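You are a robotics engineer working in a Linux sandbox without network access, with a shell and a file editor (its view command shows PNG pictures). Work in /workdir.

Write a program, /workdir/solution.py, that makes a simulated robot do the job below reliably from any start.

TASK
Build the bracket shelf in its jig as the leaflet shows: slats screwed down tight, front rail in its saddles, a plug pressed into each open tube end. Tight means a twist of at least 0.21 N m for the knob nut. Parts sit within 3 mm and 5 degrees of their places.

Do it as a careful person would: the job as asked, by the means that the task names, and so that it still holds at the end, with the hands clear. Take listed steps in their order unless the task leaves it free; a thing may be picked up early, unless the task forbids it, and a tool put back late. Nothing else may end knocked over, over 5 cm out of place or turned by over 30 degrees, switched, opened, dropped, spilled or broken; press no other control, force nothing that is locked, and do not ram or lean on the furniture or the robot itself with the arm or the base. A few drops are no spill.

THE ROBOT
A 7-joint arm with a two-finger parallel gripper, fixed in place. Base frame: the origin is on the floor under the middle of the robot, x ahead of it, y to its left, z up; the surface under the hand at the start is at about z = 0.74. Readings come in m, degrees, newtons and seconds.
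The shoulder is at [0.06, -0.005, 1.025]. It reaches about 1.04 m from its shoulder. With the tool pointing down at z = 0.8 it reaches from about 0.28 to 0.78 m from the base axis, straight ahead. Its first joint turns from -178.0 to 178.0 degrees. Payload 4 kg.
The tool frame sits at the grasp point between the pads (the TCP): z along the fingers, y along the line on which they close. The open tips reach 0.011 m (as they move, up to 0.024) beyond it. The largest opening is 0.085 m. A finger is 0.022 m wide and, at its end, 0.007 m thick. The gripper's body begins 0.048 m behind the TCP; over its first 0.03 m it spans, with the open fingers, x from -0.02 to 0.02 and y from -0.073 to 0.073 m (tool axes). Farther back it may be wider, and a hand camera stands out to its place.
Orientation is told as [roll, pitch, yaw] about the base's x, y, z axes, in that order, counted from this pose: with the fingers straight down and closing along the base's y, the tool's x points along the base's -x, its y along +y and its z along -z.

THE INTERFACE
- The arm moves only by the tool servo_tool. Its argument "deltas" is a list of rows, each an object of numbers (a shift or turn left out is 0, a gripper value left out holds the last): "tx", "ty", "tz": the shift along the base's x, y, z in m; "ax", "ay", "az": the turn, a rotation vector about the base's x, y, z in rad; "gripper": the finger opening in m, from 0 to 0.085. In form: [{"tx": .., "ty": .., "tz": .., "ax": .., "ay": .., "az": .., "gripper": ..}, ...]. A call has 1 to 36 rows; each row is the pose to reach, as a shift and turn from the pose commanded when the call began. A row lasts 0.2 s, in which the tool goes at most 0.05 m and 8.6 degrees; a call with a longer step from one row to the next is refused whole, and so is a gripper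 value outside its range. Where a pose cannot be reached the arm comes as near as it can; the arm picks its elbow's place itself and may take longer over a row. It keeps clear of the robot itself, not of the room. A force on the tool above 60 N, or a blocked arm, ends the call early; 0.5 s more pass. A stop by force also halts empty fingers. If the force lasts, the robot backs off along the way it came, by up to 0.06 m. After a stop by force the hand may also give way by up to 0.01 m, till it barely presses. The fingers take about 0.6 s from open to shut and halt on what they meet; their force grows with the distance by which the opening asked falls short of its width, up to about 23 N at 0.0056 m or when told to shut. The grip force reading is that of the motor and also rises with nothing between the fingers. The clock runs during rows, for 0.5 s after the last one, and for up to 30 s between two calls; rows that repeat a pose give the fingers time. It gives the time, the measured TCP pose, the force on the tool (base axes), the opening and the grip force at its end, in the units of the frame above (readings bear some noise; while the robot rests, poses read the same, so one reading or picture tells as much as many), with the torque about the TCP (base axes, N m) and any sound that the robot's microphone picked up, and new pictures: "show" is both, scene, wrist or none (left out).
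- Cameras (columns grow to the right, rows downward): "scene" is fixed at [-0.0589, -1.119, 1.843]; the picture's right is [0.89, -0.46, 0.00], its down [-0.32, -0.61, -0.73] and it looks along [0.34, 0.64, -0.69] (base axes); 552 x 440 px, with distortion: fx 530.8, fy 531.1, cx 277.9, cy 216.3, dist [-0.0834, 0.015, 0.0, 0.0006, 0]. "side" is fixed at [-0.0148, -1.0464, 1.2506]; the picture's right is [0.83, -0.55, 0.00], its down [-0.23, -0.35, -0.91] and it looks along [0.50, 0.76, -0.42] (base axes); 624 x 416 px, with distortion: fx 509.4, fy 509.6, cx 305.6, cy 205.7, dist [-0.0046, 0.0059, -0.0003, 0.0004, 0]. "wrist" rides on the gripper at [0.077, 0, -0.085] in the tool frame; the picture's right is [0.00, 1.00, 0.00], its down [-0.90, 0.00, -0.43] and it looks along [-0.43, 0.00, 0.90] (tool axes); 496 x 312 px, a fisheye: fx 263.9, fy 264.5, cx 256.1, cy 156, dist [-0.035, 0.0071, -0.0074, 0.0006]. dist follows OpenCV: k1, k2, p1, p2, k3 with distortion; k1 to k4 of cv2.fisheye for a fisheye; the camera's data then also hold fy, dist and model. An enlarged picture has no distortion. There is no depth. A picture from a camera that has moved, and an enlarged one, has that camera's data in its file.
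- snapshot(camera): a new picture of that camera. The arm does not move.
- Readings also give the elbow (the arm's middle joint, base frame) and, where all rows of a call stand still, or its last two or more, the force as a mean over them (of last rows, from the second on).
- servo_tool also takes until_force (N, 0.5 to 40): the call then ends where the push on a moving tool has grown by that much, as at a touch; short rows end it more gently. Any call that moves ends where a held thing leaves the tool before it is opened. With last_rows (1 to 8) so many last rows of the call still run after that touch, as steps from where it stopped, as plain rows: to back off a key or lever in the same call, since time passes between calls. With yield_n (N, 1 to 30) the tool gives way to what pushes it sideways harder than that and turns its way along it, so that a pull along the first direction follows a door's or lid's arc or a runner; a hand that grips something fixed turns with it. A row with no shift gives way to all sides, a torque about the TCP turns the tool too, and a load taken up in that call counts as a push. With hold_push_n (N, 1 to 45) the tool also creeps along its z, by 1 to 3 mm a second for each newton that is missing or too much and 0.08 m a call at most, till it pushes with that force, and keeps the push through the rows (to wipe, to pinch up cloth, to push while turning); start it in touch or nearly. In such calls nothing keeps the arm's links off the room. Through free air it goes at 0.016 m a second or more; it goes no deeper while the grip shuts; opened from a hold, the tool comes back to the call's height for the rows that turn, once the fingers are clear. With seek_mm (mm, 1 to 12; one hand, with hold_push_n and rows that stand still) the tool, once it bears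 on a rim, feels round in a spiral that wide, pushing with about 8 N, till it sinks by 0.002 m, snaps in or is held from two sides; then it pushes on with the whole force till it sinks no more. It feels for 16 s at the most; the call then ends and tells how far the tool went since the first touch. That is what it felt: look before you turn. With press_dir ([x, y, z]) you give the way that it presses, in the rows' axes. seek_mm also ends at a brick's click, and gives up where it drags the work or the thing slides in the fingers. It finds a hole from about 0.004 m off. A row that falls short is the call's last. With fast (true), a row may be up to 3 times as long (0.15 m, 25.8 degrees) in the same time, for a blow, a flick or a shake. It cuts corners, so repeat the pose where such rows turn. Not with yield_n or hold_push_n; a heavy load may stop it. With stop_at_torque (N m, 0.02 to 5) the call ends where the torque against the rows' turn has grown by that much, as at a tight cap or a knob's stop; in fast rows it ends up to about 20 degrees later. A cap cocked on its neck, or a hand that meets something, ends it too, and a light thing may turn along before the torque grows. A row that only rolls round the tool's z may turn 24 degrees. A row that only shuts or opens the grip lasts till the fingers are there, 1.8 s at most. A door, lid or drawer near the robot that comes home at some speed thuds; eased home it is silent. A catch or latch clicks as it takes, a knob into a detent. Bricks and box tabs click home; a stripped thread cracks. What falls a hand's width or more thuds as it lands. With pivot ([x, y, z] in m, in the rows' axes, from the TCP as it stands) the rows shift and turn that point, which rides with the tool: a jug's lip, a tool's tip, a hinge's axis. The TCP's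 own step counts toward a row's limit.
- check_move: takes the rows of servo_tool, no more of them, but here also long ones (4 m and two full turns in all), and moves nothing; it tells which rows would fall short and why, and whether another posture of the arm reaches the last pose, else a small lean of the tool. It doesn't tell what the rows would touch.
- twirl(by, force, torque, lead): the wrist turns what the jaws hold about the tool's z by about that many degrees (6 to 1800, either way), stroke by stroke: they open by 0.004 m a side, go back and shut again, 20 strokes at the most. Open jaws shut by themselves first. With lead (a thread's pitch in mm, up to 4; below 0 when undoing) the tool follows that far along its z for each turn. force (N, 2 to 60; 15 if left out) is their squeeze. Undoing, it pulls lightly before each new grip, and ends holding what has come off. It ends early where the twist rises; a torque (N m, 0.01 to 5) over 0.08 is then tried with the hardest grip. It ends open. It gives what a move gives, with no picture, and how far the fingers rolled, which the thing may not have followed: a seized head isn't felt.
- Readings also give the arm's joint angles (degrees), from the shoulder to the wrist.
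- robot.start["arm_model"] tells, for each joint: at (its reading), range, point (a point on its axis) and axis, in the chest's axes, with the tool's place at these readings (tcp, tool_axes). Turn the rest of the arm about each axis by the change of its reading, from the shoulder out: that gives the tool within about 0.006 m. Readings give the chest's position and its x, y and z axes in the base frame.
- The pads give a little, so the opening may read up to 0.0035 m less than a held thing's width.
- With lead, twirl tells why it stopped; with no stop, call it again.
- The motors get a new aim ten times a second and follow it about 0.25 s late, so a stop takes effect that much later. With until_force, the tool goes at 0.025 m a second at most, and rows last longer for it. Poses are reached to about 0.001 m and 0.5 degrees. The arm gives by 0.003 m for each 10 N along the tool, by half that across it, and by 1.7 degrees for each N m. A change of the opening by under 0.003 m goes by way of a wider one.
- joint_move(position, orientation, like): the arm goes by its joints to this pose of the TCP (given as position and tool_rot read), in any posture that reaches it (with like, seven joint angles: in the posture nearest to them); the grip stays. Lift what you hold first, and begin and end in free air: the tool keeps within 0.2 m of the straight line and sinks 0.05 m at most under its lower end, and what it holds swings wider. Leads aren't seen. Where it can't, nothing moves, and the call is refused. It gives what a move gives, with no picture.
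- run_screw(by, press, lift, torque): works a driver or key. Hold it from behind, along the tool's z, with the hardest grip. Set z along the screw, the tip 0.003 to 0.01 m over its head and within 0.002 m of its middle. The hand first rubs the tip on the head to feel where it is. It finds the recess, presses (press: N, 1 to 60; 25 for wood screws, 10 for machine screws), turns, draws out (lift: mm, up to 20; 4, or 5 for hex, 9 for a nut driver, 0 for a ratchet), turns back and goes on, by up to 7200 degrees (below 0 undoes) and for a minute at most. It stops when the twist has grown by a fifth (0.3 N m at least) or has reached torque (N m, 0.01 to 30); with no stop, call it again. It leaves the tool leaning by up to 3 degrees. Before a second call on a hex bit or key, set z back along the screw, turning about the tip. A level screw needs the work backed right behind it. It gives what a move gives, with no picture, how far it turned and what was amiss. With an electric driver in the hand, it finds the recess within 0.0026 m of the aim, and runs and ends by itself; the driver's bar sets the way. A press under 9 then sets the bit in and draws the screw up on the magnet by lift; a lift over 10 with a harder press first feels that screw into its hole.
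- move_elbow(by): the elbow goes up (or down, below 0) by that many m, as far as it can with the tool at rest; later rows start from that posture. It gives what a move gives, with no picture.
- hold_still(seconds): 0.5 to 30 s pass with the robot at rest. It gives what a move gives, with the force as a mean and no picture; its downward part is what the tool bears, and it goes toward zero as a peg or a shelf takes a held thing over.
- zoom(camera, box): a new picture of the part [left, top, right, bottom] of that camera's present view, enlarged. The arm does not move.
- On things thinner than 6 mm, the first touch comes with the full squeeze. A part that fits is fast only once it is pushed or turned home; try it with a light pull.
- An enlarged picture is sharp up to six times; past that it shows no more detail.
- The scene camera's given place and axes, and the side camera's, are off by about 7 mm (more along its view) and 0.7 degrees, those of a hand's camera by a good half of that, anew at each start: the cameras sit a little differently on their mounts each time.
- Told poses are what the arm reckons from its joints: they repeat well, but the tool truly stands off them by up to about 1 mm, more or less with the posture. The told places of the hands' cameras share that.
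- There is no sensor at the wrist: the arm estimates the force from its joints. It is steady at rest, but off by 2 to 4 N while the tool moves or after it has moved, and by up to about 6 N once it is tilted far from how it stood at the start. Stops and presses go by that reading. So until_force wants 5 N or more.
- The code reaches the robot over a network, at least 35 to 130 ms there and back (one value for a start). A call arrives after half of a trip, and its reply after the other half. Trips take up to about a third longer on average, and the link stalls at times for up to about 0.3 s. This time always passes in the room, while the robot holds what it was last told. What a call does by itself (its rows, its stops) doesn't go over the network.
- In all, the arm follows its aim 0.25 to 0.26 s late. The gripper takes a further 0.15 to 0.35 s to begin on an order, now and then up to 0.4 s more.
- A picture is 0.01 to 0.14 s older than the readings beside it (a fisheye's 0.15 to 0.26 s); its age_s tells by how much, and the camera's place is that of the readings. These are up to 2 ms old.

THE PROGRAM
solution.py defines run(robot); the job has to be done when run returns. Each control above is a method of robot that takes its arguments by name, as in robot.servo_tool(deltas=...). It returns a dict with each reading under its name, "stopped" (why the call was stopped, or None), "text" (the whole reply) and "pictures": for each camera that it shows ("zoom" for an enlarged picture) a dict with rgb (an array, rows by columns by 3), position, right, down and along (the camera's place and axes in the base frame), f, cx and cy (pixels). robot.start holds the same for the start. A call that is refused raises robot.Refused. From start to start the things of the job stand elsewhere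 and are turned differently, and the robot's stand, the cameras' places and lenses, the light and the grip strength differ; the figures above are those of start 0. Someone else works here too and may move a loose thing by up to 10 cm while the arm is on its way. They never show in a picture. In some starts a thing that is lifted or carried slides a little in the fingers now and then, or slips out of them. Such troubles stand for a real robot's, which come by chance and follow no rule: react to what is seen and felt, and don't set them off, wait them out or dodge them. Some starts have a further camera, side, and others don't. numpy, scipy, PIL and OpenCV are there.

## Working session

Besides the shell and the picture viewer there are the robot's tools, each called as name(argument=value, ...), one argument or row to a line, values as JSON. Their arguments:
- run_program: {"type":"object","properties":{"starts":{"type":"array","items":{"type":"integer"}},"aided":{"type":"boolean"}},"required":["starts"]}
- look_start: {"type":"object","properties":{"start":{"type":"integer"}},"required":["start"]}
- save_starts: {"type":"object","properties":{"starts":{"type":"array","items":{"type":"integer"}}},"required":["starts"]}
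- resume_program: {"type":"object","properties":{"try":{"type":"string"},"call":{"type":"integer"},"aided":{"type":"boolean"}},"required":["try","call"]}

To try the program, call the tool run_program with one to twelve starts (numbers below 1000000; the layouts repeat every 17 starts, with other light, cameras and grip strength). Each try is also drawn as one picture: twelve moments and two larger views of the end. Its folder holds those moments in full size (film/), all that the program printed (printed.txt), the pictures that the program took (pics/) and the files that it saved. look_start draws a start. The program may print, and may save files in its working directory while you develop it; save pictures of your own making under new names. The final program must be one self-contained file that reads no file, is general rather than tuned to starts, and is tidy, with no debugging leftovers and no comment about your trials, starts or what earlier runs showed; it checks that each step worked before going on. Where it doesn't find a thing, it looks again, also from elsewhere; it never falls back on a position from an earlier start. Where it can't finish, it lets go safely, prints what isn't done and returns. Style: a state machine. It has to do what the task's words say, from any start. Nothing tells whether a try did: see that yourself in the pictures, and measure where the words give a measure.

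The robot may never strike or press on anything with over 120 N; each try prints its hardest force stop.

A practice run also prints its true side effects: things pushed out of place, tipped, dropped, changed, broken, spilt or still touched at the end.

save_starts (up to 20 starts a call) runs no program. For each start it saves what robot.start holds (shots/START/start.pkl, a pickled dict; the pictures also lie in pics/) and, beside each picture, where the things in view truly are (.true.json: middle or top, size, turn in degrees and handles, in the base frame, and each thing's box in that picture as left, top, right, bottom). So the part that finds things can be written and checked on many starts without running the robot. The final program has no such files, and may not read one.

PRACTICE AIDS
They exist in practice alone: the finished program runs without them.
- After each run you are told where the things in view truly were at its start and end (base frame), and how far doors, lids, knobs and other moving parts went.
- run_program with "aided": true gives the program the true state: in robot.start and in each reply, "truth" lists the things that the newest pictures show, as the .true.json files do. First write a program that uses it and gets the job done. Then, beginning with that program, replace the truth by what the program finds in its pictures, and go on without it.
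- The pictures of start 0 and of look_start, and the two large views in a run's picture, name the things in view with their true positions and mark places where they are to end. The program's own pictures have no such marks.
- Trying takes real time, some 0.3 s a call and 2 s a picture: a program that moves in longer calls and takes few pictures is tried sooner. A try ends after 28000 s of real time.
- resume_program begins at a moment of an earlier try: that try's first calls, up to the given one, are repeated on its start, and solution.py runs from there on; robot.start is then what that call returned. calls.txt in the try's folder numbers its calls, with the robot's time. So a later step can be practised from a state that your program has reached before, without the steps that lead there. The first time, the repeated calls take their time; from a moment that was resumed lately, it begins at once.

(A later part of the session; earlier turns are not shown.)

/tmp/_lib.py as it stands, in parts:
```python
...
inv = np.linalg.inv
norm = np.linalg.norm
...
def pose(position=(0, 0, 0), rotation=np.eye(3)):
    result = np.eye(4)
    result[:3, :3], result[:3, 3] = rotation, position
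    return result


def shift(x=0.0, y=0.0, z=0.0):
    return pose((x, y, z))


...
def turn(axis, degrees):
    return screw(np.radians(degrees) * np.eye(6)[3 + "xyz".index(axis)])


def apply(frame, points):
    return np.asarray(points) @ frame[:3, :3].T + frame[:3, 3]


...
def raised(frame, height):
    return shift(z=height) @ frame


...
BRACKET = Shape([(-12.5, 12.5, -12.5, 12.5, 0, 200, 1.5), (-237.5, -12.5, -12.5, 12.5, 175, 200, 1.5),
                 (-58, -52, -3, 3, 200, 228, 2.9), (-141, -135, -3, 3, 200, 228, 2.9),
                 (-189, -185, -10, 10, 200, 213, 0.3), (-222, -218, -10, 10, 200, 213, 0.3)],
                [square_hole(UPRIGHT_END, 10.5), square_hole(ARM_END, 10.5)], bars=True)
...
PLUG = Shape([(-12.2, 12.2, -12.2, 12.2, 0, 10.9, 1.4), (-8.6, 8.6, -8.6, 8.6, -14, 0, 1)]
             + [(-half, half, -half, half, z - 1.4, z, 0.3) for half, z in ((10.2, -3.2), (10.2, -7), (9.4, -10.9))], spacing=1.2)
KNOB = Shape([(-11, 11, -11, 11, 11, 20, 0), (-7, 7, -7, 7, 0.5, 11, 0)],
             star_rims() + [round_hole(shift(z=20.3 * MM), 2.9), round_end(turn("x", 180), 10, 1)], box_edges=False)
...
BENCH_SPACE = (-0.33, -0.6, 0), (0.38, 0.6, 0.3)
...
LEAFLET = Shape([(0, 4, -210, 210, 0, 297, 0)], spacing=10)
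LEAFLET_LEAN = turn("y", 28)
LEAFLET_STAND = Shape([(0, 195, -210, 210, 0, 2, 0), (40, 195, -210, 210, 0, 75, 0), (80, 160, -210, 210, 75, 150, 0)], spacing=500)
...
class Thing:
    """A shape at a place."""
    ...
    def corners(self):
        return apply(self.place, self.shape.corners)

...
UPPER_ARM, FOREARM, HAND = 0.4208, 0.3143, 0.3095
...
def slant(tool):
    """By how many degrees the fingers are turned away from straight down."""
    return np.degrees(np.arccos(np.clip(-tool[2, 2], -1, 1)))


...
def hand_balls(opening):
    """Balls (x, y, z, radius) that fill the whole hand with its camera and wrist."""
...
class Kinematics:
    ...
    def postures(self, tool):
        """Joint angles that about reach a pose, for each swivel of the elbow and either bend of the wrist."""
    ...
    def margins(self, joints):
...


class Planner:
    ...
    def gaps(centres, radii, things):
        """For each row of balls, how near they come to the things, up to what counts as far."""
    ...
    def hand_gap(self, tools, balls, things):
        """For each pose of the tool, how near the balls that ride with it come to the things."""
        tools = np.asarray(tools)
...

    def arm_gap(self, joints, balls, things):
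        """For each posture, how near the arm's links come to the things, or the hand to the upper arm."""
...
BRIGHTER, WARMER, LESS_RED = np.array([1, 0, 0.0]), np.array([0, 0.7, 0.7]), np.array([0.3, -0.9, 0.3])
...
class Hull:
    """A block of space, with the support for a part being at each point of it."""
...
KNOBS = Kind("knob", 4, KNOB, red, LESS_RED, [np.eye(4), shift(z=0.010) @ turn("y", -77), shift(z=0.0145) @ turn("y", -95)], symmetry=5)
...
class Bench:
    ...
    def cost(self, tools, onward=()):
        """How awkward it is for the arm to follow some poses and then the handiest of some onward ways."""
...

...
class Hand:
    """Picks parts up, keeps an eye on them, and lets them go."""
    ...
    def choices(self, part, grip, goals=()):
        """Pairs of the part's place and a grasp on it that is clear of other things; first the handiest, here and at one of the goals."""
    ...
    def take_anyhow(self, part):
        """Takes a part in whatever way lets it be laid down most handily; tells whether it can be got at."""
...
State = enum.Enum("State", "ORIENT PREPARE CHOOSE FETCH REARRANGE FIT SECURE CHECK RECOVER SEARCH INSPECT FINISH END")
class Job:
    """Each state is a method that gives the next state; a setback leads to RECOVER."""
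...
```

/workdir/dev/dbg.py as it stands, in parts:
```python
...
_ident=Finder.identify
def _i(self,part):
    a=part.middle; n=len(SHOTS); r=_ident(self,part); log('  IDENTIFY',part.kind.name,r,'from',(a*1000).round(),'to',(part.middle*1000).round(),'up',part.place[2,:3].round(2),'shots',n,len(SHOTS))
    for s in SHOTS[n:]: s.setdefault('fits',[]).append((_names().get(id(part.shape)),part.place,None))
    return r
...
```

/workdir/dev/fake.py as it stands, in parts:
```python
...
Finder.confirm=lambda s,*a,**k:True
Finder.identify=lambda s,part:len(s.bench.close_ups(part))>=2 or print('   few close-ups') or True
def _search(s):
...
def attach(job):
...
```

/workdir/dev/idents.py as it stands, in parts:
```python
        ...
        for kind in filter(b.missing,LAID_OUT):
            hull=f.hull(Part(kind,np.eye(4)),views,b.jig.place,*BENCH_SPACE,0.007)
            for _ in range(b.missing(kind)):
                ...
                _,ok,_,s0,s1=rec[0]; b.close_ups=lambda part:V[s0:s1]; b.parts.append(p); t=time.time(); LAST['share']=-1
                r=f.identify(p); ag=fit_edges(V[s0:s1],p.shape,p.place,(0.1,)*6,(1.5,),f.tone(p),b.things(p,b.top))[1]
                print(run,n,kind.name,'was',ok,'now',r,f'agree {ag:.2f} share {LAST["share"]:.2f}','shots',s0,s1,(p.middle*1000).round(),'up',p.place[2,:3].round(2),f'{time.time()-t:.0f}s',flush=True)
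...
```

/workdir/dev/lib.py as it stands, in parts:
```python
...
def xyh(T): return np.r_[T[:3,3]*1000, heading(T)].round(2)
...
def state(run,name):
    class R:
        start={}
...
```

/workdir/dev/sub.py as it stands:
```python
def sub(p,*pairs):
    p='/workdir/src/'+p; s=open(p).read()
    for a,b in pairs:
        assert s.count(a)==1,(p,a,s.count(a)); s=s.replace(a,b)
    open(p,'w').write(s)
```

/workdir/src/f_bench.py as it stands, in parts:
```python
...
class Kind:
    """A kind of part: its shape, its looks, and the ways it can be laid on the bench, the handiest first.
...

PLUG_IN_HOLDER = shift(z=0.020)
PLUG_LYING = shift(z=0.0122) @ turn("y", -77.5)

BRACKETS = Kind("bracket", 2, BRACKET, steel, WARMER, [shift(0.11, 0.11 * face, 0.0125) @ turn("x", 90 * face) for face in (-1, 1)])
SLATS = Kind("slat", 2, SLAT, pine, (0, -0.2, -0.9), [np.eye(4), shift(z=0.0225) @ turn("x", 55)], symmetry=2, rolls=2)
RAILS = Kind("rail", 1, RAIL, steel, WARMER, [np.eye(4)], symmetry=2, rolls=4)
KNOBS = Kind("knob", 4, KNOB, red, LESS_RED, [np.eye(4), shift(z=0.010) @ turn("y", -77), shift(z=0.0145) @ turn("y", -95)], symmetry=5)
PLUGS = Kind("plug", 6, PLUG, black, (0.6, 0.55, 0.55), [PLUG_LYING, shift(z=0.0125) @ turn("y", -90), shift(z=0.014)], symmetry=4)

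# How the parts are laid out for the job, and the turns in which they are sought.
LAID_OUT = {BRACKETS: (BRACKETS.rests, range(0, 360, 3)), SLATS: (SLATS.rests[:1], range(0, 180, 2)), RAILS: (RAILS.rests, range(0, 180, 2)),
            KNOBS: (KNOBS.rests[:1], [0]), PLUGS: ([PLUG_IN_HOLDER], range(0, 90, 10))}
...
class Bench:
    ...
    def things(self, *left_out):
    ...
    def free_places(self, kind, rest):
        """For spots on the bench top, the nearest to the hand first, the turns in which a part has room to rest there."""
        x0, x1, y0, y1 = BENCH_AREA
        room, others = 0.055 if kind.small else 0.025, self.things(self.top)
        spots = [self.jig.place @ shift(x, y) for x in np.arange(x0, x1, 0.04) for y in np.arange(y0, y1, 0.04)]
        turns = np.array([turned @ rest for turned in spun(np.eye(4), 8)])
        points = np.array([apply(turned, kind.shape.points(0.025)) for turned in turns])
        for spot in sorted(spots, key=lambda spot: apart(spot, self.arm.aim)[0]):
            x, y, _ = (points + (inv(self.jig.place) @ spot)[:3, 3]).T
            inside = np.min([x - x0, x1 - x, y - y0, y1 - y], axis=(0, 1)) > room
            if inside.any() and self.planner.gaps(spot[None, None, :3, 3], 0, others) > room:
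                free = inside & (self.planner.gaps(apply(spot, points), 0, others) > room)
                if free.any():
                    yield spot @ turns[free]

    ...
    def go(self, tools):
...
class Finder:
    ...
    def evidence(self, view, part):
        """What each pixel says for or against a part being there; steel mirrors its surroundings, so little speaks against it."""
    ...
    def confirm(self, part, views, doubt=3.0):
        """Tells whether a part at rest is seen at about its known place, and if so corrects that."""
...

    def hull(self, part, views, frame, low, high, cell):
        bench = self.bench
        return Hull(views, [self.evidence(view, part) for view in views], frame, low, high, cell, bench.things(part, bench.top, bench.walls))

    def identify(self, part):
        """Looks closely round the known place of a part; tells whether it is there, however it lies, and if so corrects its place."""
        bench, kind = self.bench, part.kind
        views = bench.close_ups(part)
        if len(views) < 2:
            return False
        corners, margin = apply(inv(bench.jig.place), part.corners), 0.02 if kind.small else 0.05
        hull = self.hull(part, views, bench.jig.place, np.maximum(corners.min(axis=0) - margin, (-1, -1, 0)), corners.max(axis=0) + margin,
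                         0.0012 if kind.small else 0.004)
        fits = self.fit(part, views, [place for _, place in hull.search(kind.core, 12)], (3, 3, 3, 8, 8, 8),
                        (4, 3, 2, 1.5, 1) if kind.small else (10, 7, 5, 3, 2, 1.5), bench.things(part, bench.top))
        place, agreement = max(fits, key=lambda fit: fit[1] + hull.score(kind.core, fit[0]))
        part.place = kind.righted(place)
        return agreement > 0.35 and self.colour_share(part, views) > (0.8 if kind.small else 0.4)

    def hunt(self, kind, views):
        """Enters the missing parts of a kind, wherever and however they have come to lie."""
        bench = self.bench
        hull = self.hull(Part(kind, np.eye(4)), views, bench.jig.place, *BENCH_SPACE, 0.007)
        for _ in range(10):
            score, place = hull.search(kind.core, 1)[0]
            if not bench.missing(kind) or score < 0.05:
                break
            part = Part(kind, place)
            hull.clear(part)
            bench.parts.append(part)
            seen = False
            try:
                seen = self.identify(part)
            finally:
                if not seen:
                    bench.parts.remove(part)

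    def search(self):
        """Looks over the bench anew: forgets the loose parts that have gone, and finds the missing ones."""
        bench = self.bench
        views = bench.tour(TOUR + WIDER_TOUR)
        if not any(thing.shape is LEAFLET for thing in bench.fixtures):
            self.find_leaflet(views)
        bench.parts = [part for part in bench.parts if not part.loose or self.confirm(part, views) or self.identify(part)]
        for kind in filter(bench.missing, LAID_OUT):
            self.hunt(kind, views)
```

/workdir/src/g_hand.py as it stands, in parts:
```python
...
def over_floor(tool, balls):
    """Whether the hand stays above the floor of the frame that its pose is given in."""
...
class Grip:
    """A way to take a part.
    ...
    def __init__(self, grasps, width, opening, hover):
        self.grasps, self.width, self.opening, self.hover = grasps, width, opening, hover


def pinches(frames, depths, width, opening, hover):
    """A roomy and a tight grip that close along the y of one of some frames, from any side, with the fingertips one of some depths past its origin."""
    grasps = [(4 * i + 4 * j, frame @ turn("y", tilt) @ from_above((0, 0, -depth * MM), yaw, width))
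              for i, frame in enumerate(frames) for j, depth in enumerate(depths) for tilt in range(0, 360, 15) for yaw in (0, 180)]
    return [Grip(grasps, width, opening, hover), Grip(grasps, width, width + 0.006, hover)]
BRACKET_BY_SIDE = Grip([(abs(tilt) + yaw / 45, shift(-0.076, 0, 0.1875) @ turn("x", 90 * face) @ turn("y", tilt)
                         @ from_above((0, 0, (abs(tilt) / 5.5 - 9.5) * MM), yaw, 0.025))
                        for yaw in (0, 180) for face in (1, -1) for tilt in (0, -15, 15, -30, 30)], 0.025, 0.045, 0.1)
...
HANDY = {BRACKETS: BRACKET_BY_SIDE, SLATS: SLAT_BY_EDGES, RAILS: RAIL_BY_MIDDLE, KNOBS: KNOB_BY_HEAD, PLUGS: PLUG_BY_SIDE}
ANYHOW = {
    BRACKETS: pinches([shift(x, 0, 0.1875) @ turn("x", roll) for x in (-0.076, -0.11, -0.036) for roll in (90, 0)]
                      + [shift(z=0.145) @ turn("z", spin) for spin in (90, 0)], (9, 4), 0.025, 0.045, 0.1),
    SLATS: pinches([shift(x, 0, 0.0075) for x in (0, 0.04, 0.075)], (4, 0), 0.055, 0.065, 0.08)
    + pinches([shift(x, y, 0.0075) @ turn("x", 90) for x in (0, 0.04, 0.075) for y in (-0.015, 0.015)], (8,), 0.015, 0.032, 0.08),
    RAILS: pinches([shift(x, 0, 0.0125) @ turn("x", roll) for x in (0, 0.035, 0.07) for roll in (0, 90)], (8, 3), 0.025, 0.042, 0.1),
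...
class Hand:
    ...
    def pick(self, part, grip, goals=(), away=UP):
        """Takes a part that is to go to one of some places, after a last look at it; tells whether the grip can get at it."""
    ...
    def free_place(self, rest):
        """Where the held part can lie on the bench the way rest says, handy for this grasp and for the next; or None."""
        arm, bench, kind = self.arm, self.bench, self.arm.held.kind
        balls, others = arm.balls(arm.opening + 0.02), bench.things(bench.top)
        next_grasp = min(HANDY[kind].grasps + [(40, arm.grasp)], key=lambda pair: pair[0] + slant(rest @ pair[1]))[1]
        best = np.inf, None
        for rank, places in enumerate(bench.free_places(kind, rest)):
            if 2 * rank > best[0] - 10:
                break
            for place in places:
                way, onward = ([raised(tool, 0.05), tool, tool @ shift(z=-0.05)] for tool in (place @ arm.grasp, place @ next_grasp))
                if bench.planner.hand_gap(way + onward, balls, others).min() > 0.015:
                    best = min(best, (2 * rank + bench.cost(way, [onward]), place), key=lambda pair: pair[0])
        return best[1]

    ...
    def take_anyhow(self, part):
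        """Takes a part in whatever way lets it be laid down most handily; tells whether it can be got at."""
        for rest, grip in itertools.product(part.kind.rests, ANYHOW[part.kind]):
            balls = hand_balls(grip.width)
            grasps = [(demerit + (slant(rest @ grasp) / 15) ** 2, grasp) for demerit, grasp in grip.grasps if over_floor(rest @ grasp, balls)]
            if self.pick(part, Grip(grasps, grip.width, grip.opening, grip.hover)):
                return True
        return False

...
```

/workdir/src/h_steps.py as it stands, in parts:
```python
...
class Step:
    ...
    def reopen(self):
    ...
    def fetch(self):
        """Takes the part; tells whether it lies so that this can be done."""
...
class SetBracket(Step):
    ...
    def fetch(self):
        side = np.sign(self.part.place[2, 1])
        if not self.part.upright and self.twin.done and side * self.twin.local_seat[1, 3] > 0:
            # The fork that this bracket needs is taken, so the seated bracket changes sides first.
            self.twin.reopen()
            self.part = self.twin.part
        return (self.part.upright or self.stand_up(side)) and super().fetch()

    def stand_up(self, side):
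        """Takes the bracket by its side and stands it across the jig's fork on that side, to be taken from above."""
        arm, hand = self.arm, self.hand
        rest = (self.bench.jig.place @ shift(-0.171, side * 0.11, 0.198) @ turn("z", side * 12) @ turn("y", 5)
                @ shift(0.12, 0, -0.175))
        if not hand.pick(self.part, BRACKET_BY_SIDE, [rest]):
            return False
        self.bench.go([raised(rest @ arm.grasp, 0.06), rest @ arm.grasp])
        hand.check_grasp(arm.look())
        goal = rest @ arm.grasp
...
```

```bash
cd /workdir; cat > /tmp/e4.py <<'E'
exec(open('/workdir/dev/sub.py').read())
sub('f_bench.py',
('''    def identify(self, part):
        """Looks closely round the known place of a part; tells whether it is there, however it lies, and if so corrects its place."""
''','''    def identify(self, part, overviews=()):
        """Looks closely round the known place of a part; tells whether it is there, however it lies, and if so corrects its place."""
'''),
('''        corners, margin = apply(inv(bench.jig.place), part.corners), 0.02 if kind.small else 0.05
        hull = self.hull(part, views, bench.jig.place, np.maximum(corners.min(axis=0) - margin, (-1, -1, 0)), corners.max(axis=0) + margin,
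                         0.0012 if kind.small else 0.004)
''','''        corners = apply(inv(bench.jig.place), part.corners)
        margin, cell, more = (0.02, 0.0012, ()) if kind.small else (0.05, 0.004, overviews)
        hull = self.hull(part, [*views, *more], np.maximum(corners.min(axis=0) - margin, (-1, -1, 0)), corners.max(axis=0) + margin, cell)
'''),
('''    def hull(self, part, views, frame, low, high, cell):
        bench = self.bench
        return Hull(views, [self.evidence(view, part) for view in views], frame, low, high, cell, bench.things(part, bench.top, bench.walls))
''','''    def hull(self, part, views, low, high, cell):
        """The support for a part within some limits in the jig's frame."""
        bench, evidences = self.bench, [self.evidence(view, part) for view in views]
        return Hull(views, evidences, bench.jig.place, low, high, cell, bench.things(part, bench.top, bench.walls))
'''),
('views, bench.jig.place, *BENCH_SPACE, 0.007)','views, *BENCH_SPACE, 0.007)'),
('seen = self.identify(part)','seen = self.identify(part, views)'),
('self.confirm(part, views) or self.identify(part)]','self.confirm(part, views) or self.identify(part, views)]'),
('''KNOBS = Kind("knob", 4, KNOB, red, LESS_RED, [np.eye(4), shift(z=0.010) @ turn("y", -77), shift(z=0.0145) @ turn("y", -95)], symmetry=5)
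PLUGS = Kind("plug", 6, PLUG, black, (0.6, 0.55, 0.55), [PLUG_LYING, shift(z=0.0125) @ turn("y", -90), shift(z=0.014)], symmetry=4)
''','''KNOBS = Kind("knob", 4, KNOB, red, LESS_RED,
             [np.eye(4), tipped(0.010, -77), tipped(0.0145, -95), tipped(0.021, 180)], symmetry=5)
PLUGS = Kind("plug", 6, PLUG, black, (0.6, 0.55, 0.55),
             [tipped(0.0122, -77.5), tipped(0.0125, -90), shift(z=0.014), tipped(0.0109, 180)], symmetry=4)
'''),
('''PLUG_IN_HOLDER = shift(z=0.020)
PLUG_LYING = shift(z=0.0122) @ turn("y", -77.5)

''','''def tipped(height, degrees):
    return shift(z=height) @ turn("y", degrees)


PLUG_IN_HOLDER = shift(z=0.020)

'''))
sub('g_hand.py',
('''        self.grasps, self.width, self.opening, self.hover = grasps, width, opening, hover
''','''        self.grasps, self.width, self.opening, self.hover = grasps, width, opening, hover

    def suiting(self, rest, allowed):
        """This grip with only the grasps whose pose is allowed once the part is at rest; the more upright there, the better."""
        grasps = [(demerit + (slant(rest @ grasp) / 15) ** 2, grasp) for demerit, grasp in self.grasps if allowed(rest @ grasp)]
        return Grip(grasps, self.width, self.opening, self.hover)
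'''),
('''            grasps = [(demerit + (slant(rest @ grasp) / 15) ** 2, grasp) for demerit, grasp in grip.grasps if over_floor(rest @ grasp, balls)]
            if self.pick(part, Grip(grasps, grip.width, grip.opening, grip.hover)):
''','''            if self.pick(part, grip.suiting(rest, lambda tool: over_floor(tool, balls))):
'''),
('''        next_grasp = min(HANDY[kind].grasps + [(40, arm.grasp)], key=lambda pair: pair[0] + slant(rest @ pair[1]))[1]
''','''        handy = HANDY[kind].suiting(rest, lambda tool: slant(tool) < 40).grasps
        next_grasp = min(handy, key=lambda pair: pair[0], default=(0, arm.grasp))[1]
'''))
sub('h_steps.py',
('''        side = np.sign(self.part.place[2, 1])
        if not self.part.upright and self.twin.done and side * self.twin.local_seat[1, 3] > 0:
            # The fork that this bracket needs is taken, so the seated bracket changes sides first.
            self.twin.reopen()
            self.part = self.twin.part
        return (self.part.upright or self.stand_up(side)) and super().fetch()

    def stand_up(self, side):
        """Takes the bracket by its side and stands it across the jig's fork on that side, to be taken from above."""
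        arm, hand = self.arm, self.hand
        rest = (self.bench.jig.place @ shift(-0.171, side * 0.11, 0.198) @ turn("z", side * 12) @ turn("y", 5)
                @ shift(0.12, 0, -0.175))
        if not hand.pick(self.part, BRACKET_BY_SIDE, [rest]):
            return False
        self.bench.go([raised(rest @ arm.grasp, 0.06), rest @ arm.grasp])
''','''        face, own_side = self.part.place[2, 1], np.sign(self.local_seat[1, 3])
        flat = abs(face) > 0.7
        if flat and self.twin.done and face * own_side < 0:
            # The fork that this bracket needs is taken, so the seated bracket changes sides first.
            self.twin.reopen()
            self.part = self.twin.part
            return super().fetch()
        if self.part.upright and super().fetch():
            return True
        return self.stand_up(np.sign(face) if flat else own_side, flat) and super().fetch()

    def stand_up(self, side, flat):
        """Stands the bracket across the jig's fork on that side, to be taken from above."""
        arm, hand, bench = self.arm, self.hand, self.bench
        rest = bench.jig.place @ shift(-0.171, side * 0.11, 0.198) @ turn("z", side * 12) @ turn("y", 5) @ shift(0.12, 0, -0.175)
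        balls, others = hand_balls(BRACKET_BY_SIDE.opening), bench.things(self.part)

        def clear(tool):
            return slant(tool) < 95 and bench.planner.hand_gap([tool, tool @ shift(z=-0.05)], balls, others).min() > 0.004

        grips = [BRACKET_BY_SIDE] if flat else [grip.suiting(rest, clear) for grip in ANYHOW[BRACKETS]]
        if not any(hand.pick(self.part, grip, [rest]) for grip in grips):
            return False
        bench.go([raised(rest @ arm.grasp, 0.06), rest @ arm.grasp])
'''))
E
python3 /tmp/e4.py; grep -n "PLUG_LYING" src/* dev/*.py; sed -i 's/views,b.jig.place,\*BENCH_SPACE/views,*BENCH_SPACE/' dev/hunts.py dev/idents.py; sed -i 's/r=f.identify(p);/r=f.identify(p,views);/' dev/idents.py; sed -i 's/def _i(self,part):/def _i(self,part,*o):/; s/r=_ident(self,part)/r=_ident(self,part,*o)/' dev/dbg.py; sed -i 's/Finder.identify=lambda s,part:/Finder.identify=lambda s,part,o=():/' dev/fake.py; sed -n 70,120p dev/fake.py
```

```text
dev/x3.py:13:            hand.put_down(PLUG_LYING,0.07); print('laid',six(inv(bench.jig.place)@plug.place))
Arm.look=lambda s,points=None:V(s.aim@MOUNT)
def _feel(s,goal,force,step=0.005):
    who=inspect.stack()[1].function
    over={'stand_up':0.009,'lower':0.003,'drag':0.008}.get(who,0)
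    if not s.follow(between(s.aim,raised(goal,over),step,3)): print('   short in',who)
    return over>0
Arm.feel=_feel
def _press(s,tool,way): s.arm.line(tool(0)); s.arm.heard='snap' if type(s) is PressPlug else ''; return True
PressPlug.insert=PressRailPlug.insert=_press
_ph=PressRailPlug.push_home
def _ph2(s): _ph(s); s.arm.heard='snap'
PressRailPlug.push_home=_ph2
LayRail.offset=lambda s,*a:np.zeros(3)
_pick=Hand.pick
def pick(s,part,grip,*a,**k):
    s.arm.robot.target=grip.width; r=_pick(s,part,grip,*a,**k)
    if r and slant(s.arm.aim)>7 and grip not in (PLUG_ASLANT,PLUG_BY_SIDE): print(f'   {part.kind.name} taken at slant {slant(s.arm.aim):.0f}')
    return r
Hand.pick=pick
_pd=Hand.put_down
def pd(s,*a):
    p=s.arm.held; o=s.origin; _pd(s,*a); J=inv(s.bench.jig.place)
    if p.kind is not PLUGS or 'ALL' in globals(): print('   put',p.kind.name,xyh(J@o).round(),'->',xyh(J@p.place).round(),'up',p.place[2,2].round(2))
Hand.put_down=pd
_re=Job.rearrange
def rearr(s):
    t0=time.time(); a=xyh(inv(s.bench.jig.place)@s.step.part.place); r=_re(s); print('   rearranged',s.step.name,a.round(),'->',xyh(inv(s.bench.jig.place)@s.step.part.place).round(),'up',s.step.part.place[2,2].round(2),f'{time.time()-t0:.0f}s'); return r

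def make(k):
    R=Fake(k); job=Job(R); R.job=job; job.finder.J,job.finder.true=true_parts(k); L=LAY.get(k%17,{}); job.finder.leaf=L.get('leaf',LEAF)
    for p,t in zip([p for p in job.finder.true if p.kind is BRACKETS],L.get('br',())): p.place=t
    return R,job
def attach(job):
    R=Fake(0); R.K=job.arm.planner.kinematics; R.q=job.arm.joints; R.aim=R.K.forward(R.q)[0][0]; R.w=job.arm.opening; R.job=job; job.arm.robot=R; job.arm.aim=R.aim; job.arm.reading=R.reading(); return R
if __name__=='__main__' and len(sys.argv)>1:
    for k in map(int,sys.argv[1:]):
        t0=time.time(); R,job=make(k); print('layout',k,len(job.finder.true)); job.run()
        print('   sim',round(R.t),'cpu',round(time.time()-t0),'hits',R.worst[:6],flush=True)
```

```bash
cd /workdir; ls runs/044_start57/state_* runs/044_start58/state_* | xargs -n1 basename | tr '\n' ' '; cat > /tmp/f1.py <<'E'
import sys; ARGS=sys.argv[1:]; sys.argv=['x']; __name__='m'
exec(open('/workdir/dev/fake.py').read())
for a in ARGS:
    run,name=a.split(':'); job=state(run,name); R=attach(job); b=job.bench; J=inv(b.jig.place)
    b.fixtures+=[Thing(LEAFLET_STAND,t.place@inv(LEAFLET_LEAN)) for t in b.fixtures if t.shape is LEAFLET]
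    job.steps=job.steps[:2]; job.inspect=lambda:State.END
    for s in job.steps: s.tries=0
    print(a,[(p.kind.name,(J@pose(p.middle))[:3,3].round(2).tolist(),p.place[2,:3].round(1).tolist()) for p in b.parts if p.kind is BRACKETS or not p.upright and p.kind is KNOBS])
    t0=time.time(); job.run(State.PREPARE); print('   sim',round(R.t),'cpu',round(time.time()-t0),'hits',R.worst[:6],flush=True)
E

```

```text
state_0c165.pkl state_0c30.pkl state_0c316.pkl state_0c409.pkl state_0c433.pkl state_r173.pkl state_r323.pkl state_r451.pkl state_r60.pkl state_0c151.pkl state_0c278.pkl state_0c305.pkl state_0c334.pkl state_0c363.pkl state_0c393.pkl state_0c422.pkl state_0c452.pkl state_0c481.pkl state_r180.pkl state_r45.pkl 
```

```bash
cd /workdir; (python3 /tmp/f1.py 044_start57:0c409 > /tmp/h1.txt 2>&1 & python3 /tmp/f1.py 044_start58:0c278 > /tmp/h2.txt 2>&1; wait); cat /tmp/h1.txt /tmp/h2.txt | cut -c1-220 | head -50
```

```text
044_start57:0c409 [('bracket', [-0.12, -0.44, 0.01], [0.0, -1.0, 0.0]), ('bracket', [-0.2, 0.04, 0.08], [0.7, 0.0, 0.7])]
   bracket taken at slant 14
left bracket: a move ended early: out of reach
   sim 212 cpu 11 hits [(np.float64(-11.2), 'left bracket', ['drag', 'make_way', 'rearrange', 'run']), (np.float64(-0.7), 'left bracket', ['line', 'drag', 'make_way', 'rearrange'])]
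044_start58:0c278 [('bracket', [-0.12, -0.44, 0.01], [0.0, -1.0, -0.0]), ('bracket', [-0.2, -0.11, 0.13], [-0.0, -0.0, 1.0]), ('knob', [-0.08, -0.19, 0.01], [0.0, -0.1, -1.0])]
   bracket taken at slant 15
   put bracket [-190. -298.   12. -179.] -> [-265. -325.   12.  180.] up -0.0
   bracket taken at slant 15
   put bracket [-265. -325.   12.  180.] -> [-265. -325.   12.  180.] up -0.0
   bracket taken at slant 15
   put bracket [-265. -325.   12.  180.] -> [-265. -325.   12.  180.] up -0.0
   bracket taken at slant 15
   put bracket [-265. -325.   12.  180.] -> [-265. -325.   12.  180.] up -0.0
   bracket taken at slant 15
   put bracket [-265. -325.   12.  180.] -> [-265. -325.   12.  180.] up -0.0
   bracket taken at slant 15
   put bracket [-265. -325.   12.  180.] -> [-265. -325.   12.  180.] up -0.0
   bracket taken at slant 15
   put bracket [-265. -325.   12.  180.] -> [-265. -325.   12.  180.] up -0.0
   bracket taken at slant 15
   put bracket [-265. -325.   12.  180.] -> [-265. -325.   12.  180.] up -0.0
   bracket taken at slant 15
   put bracket [-265. -325.   12.  180.] -> [-265. -325.   12.  180.] up -0.0
   bracket taken at slant 15
   put bracket [-265. -325.   12.  180.] -> [-265. -325.   12.  180.] up -0.0
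not done: right bracket
   sim 285 cpu 20 hits []
```

```bash
cd /workdir; cat >> /tmp/f1.py <<'E'
E
cat > /tmp/f2.py <<'E'
src_=open('/tmp/f1.py').read()
pre,post=src_.split("for a in ARGS:")
exec(pre)
_ch=Hand.choices
def ch(s,part,grip,goals=()):
    r=_ch(s,part,grip,goals); print('     choices',JOB.step.name,(inv(s.bench.jig.place)@pose(part.middle))[:3,3].round(2),{id(v):k for k,v in globals().items() if isinstance(v,Grip)}.get(id(grip),grip.opening),len(grip.grasps),'->',len(r)); return r
Hand.choices=ch
Job.TRIES=2
exec("for a in ARGS:"+post.replace("R=attach(job);","R=attach(job); JOB=job;"))
E
(python3 /tmp/f2.py 044_start57:0c409 > /tmp/h1.txt 2>&1 & python3 /tmp/f2.py 044_start58:0c278 > /tmp/h2.txt 2>&1; wait); (head -22 /tmp/h1.txt; head -22 /tmp/h2.txt) | cut -c1-220
```

```text
044_start57:0c409 [('bracket', [-0.12, -0.44, 0.01], [0.0, -1.0, 0.0]), ('bracket', [-0.2, 0.04, 0.08], [0.7, 0.0, 0.7])]
     choices left bracket [-0.2   0.04  0.08] 0.045 226 -> 0
     choices left bracket [-0.2   0.04  0.08] 0.031 226 -> 0
     choices left bracket [-0.2   0.04  0.08] 0.045 88 -> 0
     choices left bracket [-0.2   0.04  0.08] 0.031 88 -> 0
     choices left bracket [-0.2   0.04  0.08] 0.045 88 -> 0
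     choices left bracket [-0.2   0.04  0.08] 0.031 88 -> 0
     choices left bracket [-0.22  0.01  0.08] 0.045 226 -> 4
   bracket taken at slant 14
left bracket: a move ended early: out of reach
not done: left bracket
not done: right bracket
   sim 70 cpu 7 hits [(np.float64(-11.2), 'left bracket', ['drag', 'make_way', 'rearrange', 'run']), (np.float64(-0.7), 'left bracket', ['line', 'drag', 'make_way', 'rearrange'])]
044_start58:0c278 [('bracket', [-0.12, -0.44, 0.01], [0.0, -1.0, -0.0]), ('bracket', [-0.2, -0.11, 0.13], [-0.0, -0.0, 1.0]), ('knob', [-0.08, -0.19, 0.01], [0.0, -0.1, -1.0])]
     choices left bracket [-0.2  -0.11  0.13] BRACKET_BY_TOP 1 -> 0
     choices left bracket [-0.2  -0.11  0.13] 0.045 233 -> 12
     choices left bracket [-0.16  0.11  0.13] BRACKET_BY_TOP 1 -> 1
     choices right bracket [-0.12 -0.44  0.01] BRACKET_BY_SIDE 20 -> 0
     choices right bracket [-0.12 -0.44  0.01] 0.045 88 -> 12
   bracket taken at slant 15
   put bracket [-190. -298.   12. -179.] -> [-265. -325.   12.  180.] up -0.0
     choices right bracket [-0.2  -0.47  0.01] BRACKET_BY_SIDE 20 -> 0
     choices right bracket [-0.2  -0.47  0.01] 0.045 88 -> 12
   bracket taken at slant 15
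   put bracket [-265. -325.   12.  180.] -> [-265. -325.   12.  180.] up -0.0
not done: right bracket
   sim 85 cpu 6 hits []
```

```bash
cd /workdir; cat > /tmp/f3.py <<'E'
import sys; sys.argv=['x']; __name__='m'
exec(open('/workdir/dev/fake.py').read())
job=state('044_start58','0c278'); R=attach(job); b=job.bench; J=inv(b.jig.place)
A,B=[p for p in b.parts if p.kind is BRACKETS]
B.place=job.steps[0].seat
side=-1; rest = b.jig.place @ shift(-0.171, side * 0.11, 0.198) @ turn("z", side * 12) @ turn("y", 5) @ shift(0.12, 0, -0.175)
print(xyh(b.jig.place),A.place[2,1],len(job.hand.choices(A,BRACKET_BY_SIDE)),len(job.hand.choices(A,BRACKET_BY_SIDE,[rest])))
for d,g in BRACKET_BY_SIDE.grasps:
    if slant(A.place@g)<70: print(d,round(slant(A.place@g)),b.cost([A.place@g]),b.cost([raised(rest@g,0.05),rest@g]),b.planner.hand_gap([rest@g],hand_balls(0.025),b.things(A)))
print([ (p.kind.name,(J@pose(p.middle))[:3,3].round(2).tolist()) for p in b.parts if p.kind is KNOBS])
E
python3 /tmp/f3.py
```

```text
[ 400.34 -474.02  739.59  -45.01] -0.9999999233192841 4 0
0.0 0 inf 30.399651378560897 [0.0107]
15.0 15 inf 14.12050382005218 [0.0029]
15.0 15 29.65218251321049 inf [0.0205]
30.0 30 inf 11.495200484151553 [-0.0039]
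30.0 30 26.487343313106468 inf [0.0201]
4.0 0 inf 61.51079333973787 [0.0107]
19.0 15 inf 39.954862189664 [0.0029]
19.0 15 5.3981172057812445 inf [0.0205]
34.0 30 inf 32.682846270874656 [-0.0039]
34.0 30 6.2891236812662985 inf [0.0201]
[('knob', [-0.06, -0.39, 0.01]), ('knob', [-0.25, -0.23, 0.01]), ('knob', [-0.13, -0.36, 0.01]), ('knob', [-0.08, -0.19, 0.01])]
```

```bash
cd /workdir; cat >> /tmp/f3.py <<'E'
K=b.planner.kinematics; print('shoulder',K.shoulder, 'grasp pt',(A.place@BRACKET_BY_SIDE.grasps[0][1])[:3,3])
for d,g in BRACKET_BY_SIDE.grasps:
    if slant(A.place@g)<70:
        T=rest@g; P=K.postures(T); w=T[:3,3]-HAND*T[:3,2]
        if P is None: print(d,'none',norm(w-K.shoulder)); continue
        m=K.margins(P); ok=m.min(axis=1)>4; gaps=b.planner.arm_gap(P,hand_balls(0.06),b.things())
        T0=A.place@g; w0=T0[:3,3]-HAND*T0[:3,2]
        print(d,'reach',norm(w-K.shoulder).round(3),'ok',ok.sum(),'best margin',m.min(axis=1).max().round(1),'joint',m[m.min(axis=1).argmax()].argmin(),'gap',gaps[ok].max().round(3) if ok.any() else None,'| pick reach',norm(w0-K.shoulder).round(3))
E
python3 /tmp/f3.py | tail -11; grep -l "" runs/*start7/printed.txt runs/*start24/printed.txt runs/*start58/printed.txt; python3 dev/fake.py 7 24
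```

```text
shoulder [ 0.0601 -0.      1.0248] grasp pt [-0.0196 -0.7384  0.7658]
0.0 reach 0.658 ok 20 best margin 16.1 joint 5 gap 0.06 | pick reach 0.745
15.0 reach 0.592 ok 31 best margin 37.5 joint 5 gap 0.06 | pick reach 0.798
15.0 reach 0.718 ok 0 best margin -10.4 joint 5 gap None | pick reach 0.696
30.0 reach 0.517 ok 35 best margin 43.7 joint 0 gap 0.06 | pick reach 0.853
30.0 none 0.7669292554632361
4.0 reach 0.658 ok 17 best margin 13.1 joint 5 gap 0.06 | pick reach 0.745
19.0 reach 0.592 ok 28 best margin 29.6 joint 5 gap 0.06 | pick reach 0.798
19.0 reach 0.718 ok 0 best margin -10.4 joint 5 gap None | pick reach 0.696
34.0 reach 0.517 ok 33 best margin 42.1 joint 4 gap 0.06 | pick reach 0.853
34.0 none 0.7669292554632361
runs/037_start7/printed.txt
runs/015_start24/printed.txt
runs/044_start58/printed.txt
layout 7 15
   put knob [-266. -120.    0.  -30.] -> [125.   5.   0. -90.] up 1.0
   (limit) left bracket
   bracket taken at slant 15
   put bracket [-199. -306.   12. -175.] -> [-225. -285.   12.  180.] up 0.0
   (limit) right bracket
   sim 634 cpu 35 hits [(np.float64(-3.1), "plug in the rail's left end", ['open_to', 'push_home', '_ph2', 'secure']), (np.float64(-3.1), "plug in the rail's right end", ['open_to', 'push_home', '_ph2', 'secure'])]
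layout 24 15
   put knob [-266. -120.    0.  -30.] -> [125.   5.   0. -90.] up 1.0
   (limit) left bracket
   bracket taken at slant 15
   put bracket [-199. -306.   12. -175.] -> [-225. -285.   12.  180.] up 0.0
   (limit) right bracket
   sim 633 cpu 34 hits [(np.float64(-3.1), "plug in the rail's left end", ['open_to', 'push_home', '_ph2', 'secure']), (np.float64(-3.1), "plug in the rail's right end", ['open_to', 'push_home', '_ph2', 'secure'])]
```

```bash
cd /workdir; cat > /tmp/e5.py <<'E'
exec(open('/workdir/dev/sub.py').read())
sub('g_hand.py',
('''                way, onward = ([raised(tool, 0.05), tool, tool @ shift(z=-0.05)] for tool in (place @ arm.grasp, place @ next_grasp))
                if bench.planner.hand_gap(way + onward, balls, others).min() > 0.015:
''','''                way, onward = ([raised(tool, 0.05), tool, tool @ shift(z=-back)]
                               for tool, back in ((place @ arm.grasp, 0.05), (place @ next_grasp, 0.14)))
                if norm(place - self.origin) > 0.03 and bench.planner.hand_gap(way + onward, balls, others).min() > 0.015:
'''),
('''+ [shift(z=0.145) @ turn("z", spin) for spin in (90, 0)], (9, 4)''','''+ [shift(z=z) @ turn("z", spin) for z in (0.145, 0.1) for spin in (90, 0)], (9, 4)'''),
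('''"""Where the held part can lie on the bench the way rest says, handy for this grasp and for the next; or None."""''',
 '''"""A new place where the held part can lie on the bench the way rest says, handy for this grasp and for the next; or None."""'''))
E
python3 /tmp/e5.py; (python3 /tmp/f2.py 044_start57:0c409 > /tmp/h1.txt 2>&1 & python3 /tmp/f2.py 044_start58:0c278 > /tmp/h2.txt 2>&1; wait); (head -22 /tmp/h1.txt; head -22 /tmp/h2.txt) | cut -c1-220
```

```text
044_start57:0c409 [('bracket', [-0.12, -0.44, 0.01], [0.0, -1.0, 0.0]), ('bracket', [-0.2, 0.04, 0.08], [0.7, 0.0, 0.7])]
     choices left bracket [-0.2   0.04  0.08] 0.045 268 -> 0
     choices left bracket [-0.2   0.04  0.08] 0.031 268 -> 0
     choices left bracket [-0.2   0.04  0.08] 0.045 110 -> 0
     choices left bracket [-0.2   0.04  0.08] 0.031 110 -> 0
     choices left bracket [-0.2   0.04  0.08] 0.045 110 -> 0
     choices left bracket [-0.2   0.04  0.08] 0.031 110 -> 0
     choices left bracket [-0.22  0.01  0.08] 0.045 268 -> 7
   bracket taken at slant 14
left bracket: a move ended early: out of reach
not done: left bracket
not done: right bracket
   sim 70 cpu 7 hits [(np.float64(-11.2), 'left bracket', ['drag', 'make_way', 'rearrange', 'run']), (np.float64(-0.7), 'left bracket', ['line', 'drag', 'make_way', 'rearrange'])]
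044_start58:0c278 [('bracket', [-0.12, -0.44, 0.01], [0.0, -1.0, -0.0]), ('bracket', [-0.2, -0.11, 0.13], [-0.0, -0.0, 1.0]), ('knob', [-0.08, -0.19, 0.01], [0.0, -0.1, -1.0])]
     choices left bracket [-0.2  -0.11  0.13] BRACKET_BY_TOP 1 -> 0
     choices left bracket [-0.2  -0.11  0.13] 0.045 275 -> 12
     choices left bracket [-0.16  0.11  0.13] BRACKET_BY_TOP 1 -> 1
     choices right bracket [-0.12 -0.44  0.01] BRACKET_BY_SIDE 20 -> 0
     choices right bracket [-0.12 -0.44  0.01] 0.045 110 -> 12
   bracket taken at slant 15
   put bracket [-190. -298.   12. -179.] -> [-265. -285.   12.  180.] up -0.0
     choices right bracket [-0.2  -0.43  0.01] BRACKET_BY_SIDE 20 -> 2
     choices right bracket [-0.16 -0.11  0.13] BRACKET_BY_TOP 1 -> 1
   sim 122 cpu 6 hits []
```

```bash
cd /workdir; cat > /tmp/f4.py <<'E'
import sys; sys.argv=['x']; __name__='m'
exec(open('/workdir/dev/fake.py').read())
job=state('044_start57','0c409'); R=attach(job); b=job.bench; J=inv(b.jig.place); bench=b
A=[p for p in b.parts if p.kind is BRACKETS][1]
print(xyh(b.jig.place), apply(J@A.place,[(0,0,0),(0,0,0.2),(-0.2375,0,0.1875)]).round(3))
side=1; rest = b.jig.place @ shift(-0.171, side * 0.11, 0.198) @ turn("z", side * 12) @ turn("y", 5) @ shift(0.12, 0, -0.175)
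gap=b.planner.hand_gap; grip=ANYHOW[BRACKETS][0]; wide,shut=hand_balls(grip.opening),hand_balls(grip.width)
for d,g in grip.grasps:
    tool=A.place@g
    if d%8==0 and over_floor(J@tool,wide):
        down = [tool @ shift(z=-back) for back in (grip.hover, 0.6 * grip.hover, 0.03, 0.015, 0)]
        up = [raised(tool, height) for height in (0, 0.025, 0.05)]
        r1,r2=gap(down, wide, bench.things(bench.top)).min(), gap(up, shut, bench.things(A, bench.top)).min()
        if min(r1,r2)>0:
            T=rest@g
            print(d,g[:3,3].round(3),'slant',round(slant(tool)),'room',round(r1*1000),round(r2*1000),'cost',round(b.cost([down[0],tool,up[-1]]),0),round(b.cost([tool]),0),'| rest slant',round(slant(T)),'gap',round(1000*gap([T,T@shift(z=-0.05)],wide,b.things(A)).min()),'cost',round(b.cost([raised(T,0.05),T]),0))
E
python3 /tmp/f4.py | head -50
```

```text
[519.   -52.87 739.8    0.01] [[-0.049  0.044  0.02 ]
 [-0.188  0.041  0.164]
 [-0.35   0.042 -0.01 ]]
8 [-0.066  0.     0.204] slant 14 room 10 33 cost inf inf | rest slant 35 gap 21 cost 30.0
8 [-0.066 -0.     0.204] slant 14 room 10 39 cost inf inf | rest slant 35 gap 21 cost 28.0
8 [-0.062  0.     0.201] slant 1 room 10 23 cost 46.0 46.0 | rest slant 50 gap 24 cost inf
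8 [-0.062 -0.     0.201] slant 1 room 10 21 cost 44.0 35.0 | rest slant 50 gap 24 cost inf
8 [-0.059  0.     0.197] slant 16 room 3 5 cost 24.0 24.0 | rest slant 65 gap 13 cost inf
8 [-0.059 -0.     0.197] slant 16 room 3 5 cost 15.0 13.0 | rest slant 65 gap 26 cost inf
16 [-0.1    0.     0.204] slant 14 room 8 28 cost inf inf | rest slant 35 gap 3 cost 27.0
16 [-0.096  0.     0.201] slant 1 room 2 17 cost inf inf | rest slant 50 gap 1 cost inf
16 [-0.096 -0.     0.201] slant 1 room 2 30 cost inf inf | rest slant 50 gap 1 cost inf
24 [-0.031  0.     0.206] slant 29 room 10 22 cost inf inf | rest slant 20 gap 58 cost 23.0
24 [-0.031 -0.     0.206] slant 29 room 1 22 cost inf inf | rest slant 20 gap 58 cost 16.0
24 [-0.026  0.     0.204] slant 14 room 10 17 cost inf inf | rest slant 35 gap 59 cost 38.0
24 [-0.026 -0.     0.204] slant 14 room 10 17 cost inf inf | rest slant 35 gap 59 cost 40.0
24 [-0.022  0.     0.201] slant 1 room 2 2 cost 31.0 31.0 | rest slant 50 gap 50 cost inf
24 [-0.022 -0.     0.201] slant 1 room 2 2 cost 27.0 20.0 | rest slant 50 gap 60 cost inf
32 [0.017 0.    0.155] slant 16 room 5 5 cost 23.0 23.0 | rest slant 65 gap 12 cost inf
32 [ 0.017 -0.     0.155] slant 16 room 5 5 cost 14.0 13.0 | rest slant 65 gap 12 cost inf
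32 [0.019 0.    0.15 ] slant 31 room 6 14 cost 23.0 23.0 | rest slant 80 gap -2 cost inf
32 [ 0.019 -0.     0.15 ] slant 31 room 6 14 cost 16.0 14.0 | rest slant 80 gap -2 cost inf
32 [0.019 0.    0.145] slant 46 room 8 15 cost 49.0 23.0 | rest slant 95 gap -12 cost inf
32 [ 0.019 -0.     0.145] slant 46 room 8 15 cost 65.0 15.0 | rest slant 95 gap -12 cost inf
32 [ 0.019 -0.     0.14 ] slant 61 room 10 16 cost inf 38.0 | rest slant 110 gap -22 cost inf
40 [0.014 0.    0.114] slant 1 room 10 18 cost 23.0 23.0 | rest slant 50 gap -4 cost inf
40 [ 0.014 -0.     0.114] slant 1 room 10 21 cost 13.0 13.0 | rest slant 50 gap -4 cost inf
40 [0.017 0.    0.11 ] slant 16 room 10 31 cost 23.0 23.0 | rest slant 65 gap -13 cost inf
40 [ 0.017 -0.     0.11 ] slant 16 room 10 27 cost 14.0 13.0 | rest slant 65 gap -13 cost inf
40 [0.019 0.    0.105] slant 31 room 10 15 cost 23.0 23.0 | rest slant 80 gap -13 cost inf
40 [ 0.019 -0.     0.105] slant 31 room 10 35 cost 17.0 15.0 | rest slant 80 gap -13 cost inf
40 [ 0.019 -0.     0.1  ] slant 46 room 10 17 cost inf 17.0 | rest slant 95 gap -13 cost inf
```

```bash
cd /workdir; cat > /tmp/e6.py <<'E'
exec(open('/workdir/dev/sub.py').read())
sub('f_bench.py',
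('''BRACKETS = Kind("bracket", 2, BRACKET, steel, WARMER, [shift(0.11, 0.11 * face, 0.0125) @ turn("x", 90 * face) for face in (-1, 1)])
''','''BRACKETS = Kind("bracket", 2, BRACKET, steel, WARMER,
                [*(shift(0.11, 0.11 * face, 0.0125) @ turn("x", 90 * face) for face in (-1, 1)), shift(x=0.15) @ tipped(0.0077, -37.9)])
'''),
('{BRACKETS: (BRACKETS.rests, range','{BRACKETS: (BRACKETS.rests[:2], range'))
E
python3 /tmp/e6.py; python3 /tmp/f2.py 044_start57:0c409 | cut -c1-220 | head -30; sed -n '/^def _feel/,/^Arm.feel/p' dev/fake.py >/dev/null
```

```text
044_start57:0c409 [('bracket', [-0.12, -0.44, 0.01], [0.0, -1.0, 0.0]), ('bracket', [-0.2, 0.04, 0.08], [0.7, 0.0, 0.7])]
     choices left bracket [-0.2   0.04  0.08] 0.045 268 -> 0
     choices left bracket [-0.2   0.04  0.08] 0.031 268 -> 0
     choices left bracket [-0.2   0.04  0.08] 0.045 110 -> 0
     choices left bracket [-0.2   0.04  0.08] 0.031 110 -> 0
     choices left bracket [-0.2   0.04  0.08] 0.045 110 -> 0
     choices left bracket [-0.2   0.04  0.08] 0.031 110 -> 0
     choices left bracket [-0.2   0.04  0.08] 0.045 356 -> 12
   bracket taken at slant 16
   put bracket [-49.  44.  20.  -0.] -> [-275.  435.    8.   90.] up 0.79
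     choices left bracket [-0.27  0.28  0.09] 0.045 268 -> 12
   bracket taken at slant 8
left bracket: a move ended early: out of reach
   (limit) left bracket
not done: left bracket
not done: right bracket
   sim 68 cpu 9 hits []
```

```bash
cd /workdir; cat > /tmp/e7.py <<'E'
exec(open('/workdir/dev/sub.py').read())
sub('f_bench.py',
('''            x, y, _ = (points + (inv(self.jig.place) @ spot)[:3, 3]).T
            inside = np.min([x - x0, x1 - x, y - y0, y1 - y], axis=(0, 1)) > room
''','''            x, y, z = (points + (inv(self.jig.place) @ spot)[:3, 3]).T
            inside = np.min([x - z - x0, x1 - x, y - z - y0, y1 - y], axis=(0, 1)) > room
'''))
E
python3 /tmp/e7.py; cat >> /tmp/f2.py <<'E'
E
sed -i 's/^Job.TRIES=2/Job.TRIES=3\n_line=Arm.line\ndef ln(s,*a,**k):\n    try: _line(s,*a,**k)\n    except Setback: print("   in",[(f.function,f.lineno) for f in inspect.stack()[1:4]],s.joints.round()); raise\nArm.line=ln/' /tmp/f2.py; python3 /tmp/f2.py 044_start57:0c409 044_start58:0c278 | cut -c1-220 | grep -v -e "-> 0"
```

```text
044_start57:0c409 [('bracket', [-0.12, -0.44, 0.01], [0.0, -1.0, 0.0]), ('bracket', [-0.2, 0.04, 0.08], [0.7, 0.0, 0.7])]
     choices left bracket [-0.2   0.04  0.08] 0.045 356 -> 12
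   bracket taken at slant 16
   put bracket [-49.  44.  20.  -0.] -> [ 85. 195.   8.  90.] up 0.79
     choices left bracket [0.09 0.04 0.09] 0.045 268 -> 12
   bracket taken at slant 23
     choices left bracket [-0.16  0.11  0.13] BRACKET_BY_TOP 1 -> 1
     choices right bracket [-0.12 -0.44  0.01] BRACKET_BY_SIDE 20 -> 6
     choices right bracket [-0.16 -0.11  0.13] BRACKET_BY_TOP 1 -> 1
   sim 134 cpu 11 hits []
044_start58:0c278 [('bracket', [-0.12, -0.44, 0.01], [0.0, -1.0, -0.0]), ('bracket', [-0.2, -0.11, 0.13], [-0.0, -0.0, 1.0]), ('knob', [-0.08, -0.19, 0.01], [0.0, -0.1, -1.0])]
     choices left bracket [-0.2  -0.11  0.13] 0.045 275 -> 12
     choices left bracket [-0.16  0.11  0.13] BRACKET_BY_TOP 1 -> 1
     choices right bracket [-0.12 -0.44  0.01] 0.045 110 -> 12
   bracket taken at slant 15
   put bracket [-190. -298.   12. -179.] -> [-190. -298.   12. -179.] up -0.0
     choices right bracket [-0.12 -0.44  0.01] 0.045 110 -> 12
   bracket taken at slant 15
   put bracket [-190. -298.   12. -179.] -> [-190. -298.   12. -179.] up -0.0
     choices right bracket [-0.12 -0.44  0.01] 0.045 110 -> 12
   bracket taken at slant 15
   put bracket [-190. -298.   12. -179.] -> [-190. -298.   12. -179.] up -0.0
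not done: right bracket
   sim 114 cpu 8 hits []
```

```bash
cd /workdir; cat > /tmp/e8.py <<'E'
exec(open('/workdir/dev/sub.py').read())
sub('f_bench.py',
('''            inside = np.min([x - z - x0, x1 - x, y - z - y0, y1 - y], axis=(0, 1)) > room
''','''            inside = (np.minimum(x - x0, y - y0) - z).min(axis=0) > room / 2
'''))
E
python3 /tmp/e8.py; cat > /tmp/f5.py <<'E'
import sys; sys.argv=['x']; __name__='m'
exec(open('/workdir/dev/fake.py').read())
job=state('044_start58','0c278'); R=attach(job); b=job.bench; J=inv(b.jig.place); arm=job.arm
b.fixtures+=[Thing(LEAFLET_STAND,t.place@inv(LEAFLET_LEAN)) for t in b.fixtures if t.shape is LEAFLET]
A,B=[p for p in b.parts if p.kind is BRACKETS]; B.place=job.steps[0].seat
print(job.hand.take_anyhow(A))
rest=[r for r in BRACKETS.rests if over_floor(raised(r@arm.grasp,0.003),hand_balls(0.025))][0]
side=-1; fork = b.jig.place @ shift(-0.171, side * 0.11, 0.198) @ turn("z", side * 12) @ turn("y", 5) @ shift(0.12, 0, -0.175)
g=min(BRACKET_BY_SIDE.suiting(rest,lambda t:slant(t)<40).grasps,key=lambda p:p[0])[1]
for places in b.free_places(BRACKETS,rest):
    for place in places:
        way,onward=([raised(t,0.05),t,t@shift(z=-k)] for t,k in ((place@arm.grasp,0.05),(place@g,0.14)))
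        gap=b.planner.hand_gap(way+onward,arm.balls(0.045),b.things(b.top)).min(); c=b.cost(way),b.cost(onward)
        print(xyh(J@place).round(),'gap',round(gap*1000),np.round(c))
E
python3 /tmp/f5.py > /tmp/h1.txt; wc -l /tmp/h1.txt; grep -v inf /tmp/h1.txt | head -40
```

```text
76 /tmp/h1.txt
   bracket taken at slant 15
True
[ -45. -285.   12.   90.] gap -3 [18. 12.]
[-191. -195.   12. -135.] gap -2 [ 4. 25.]
```

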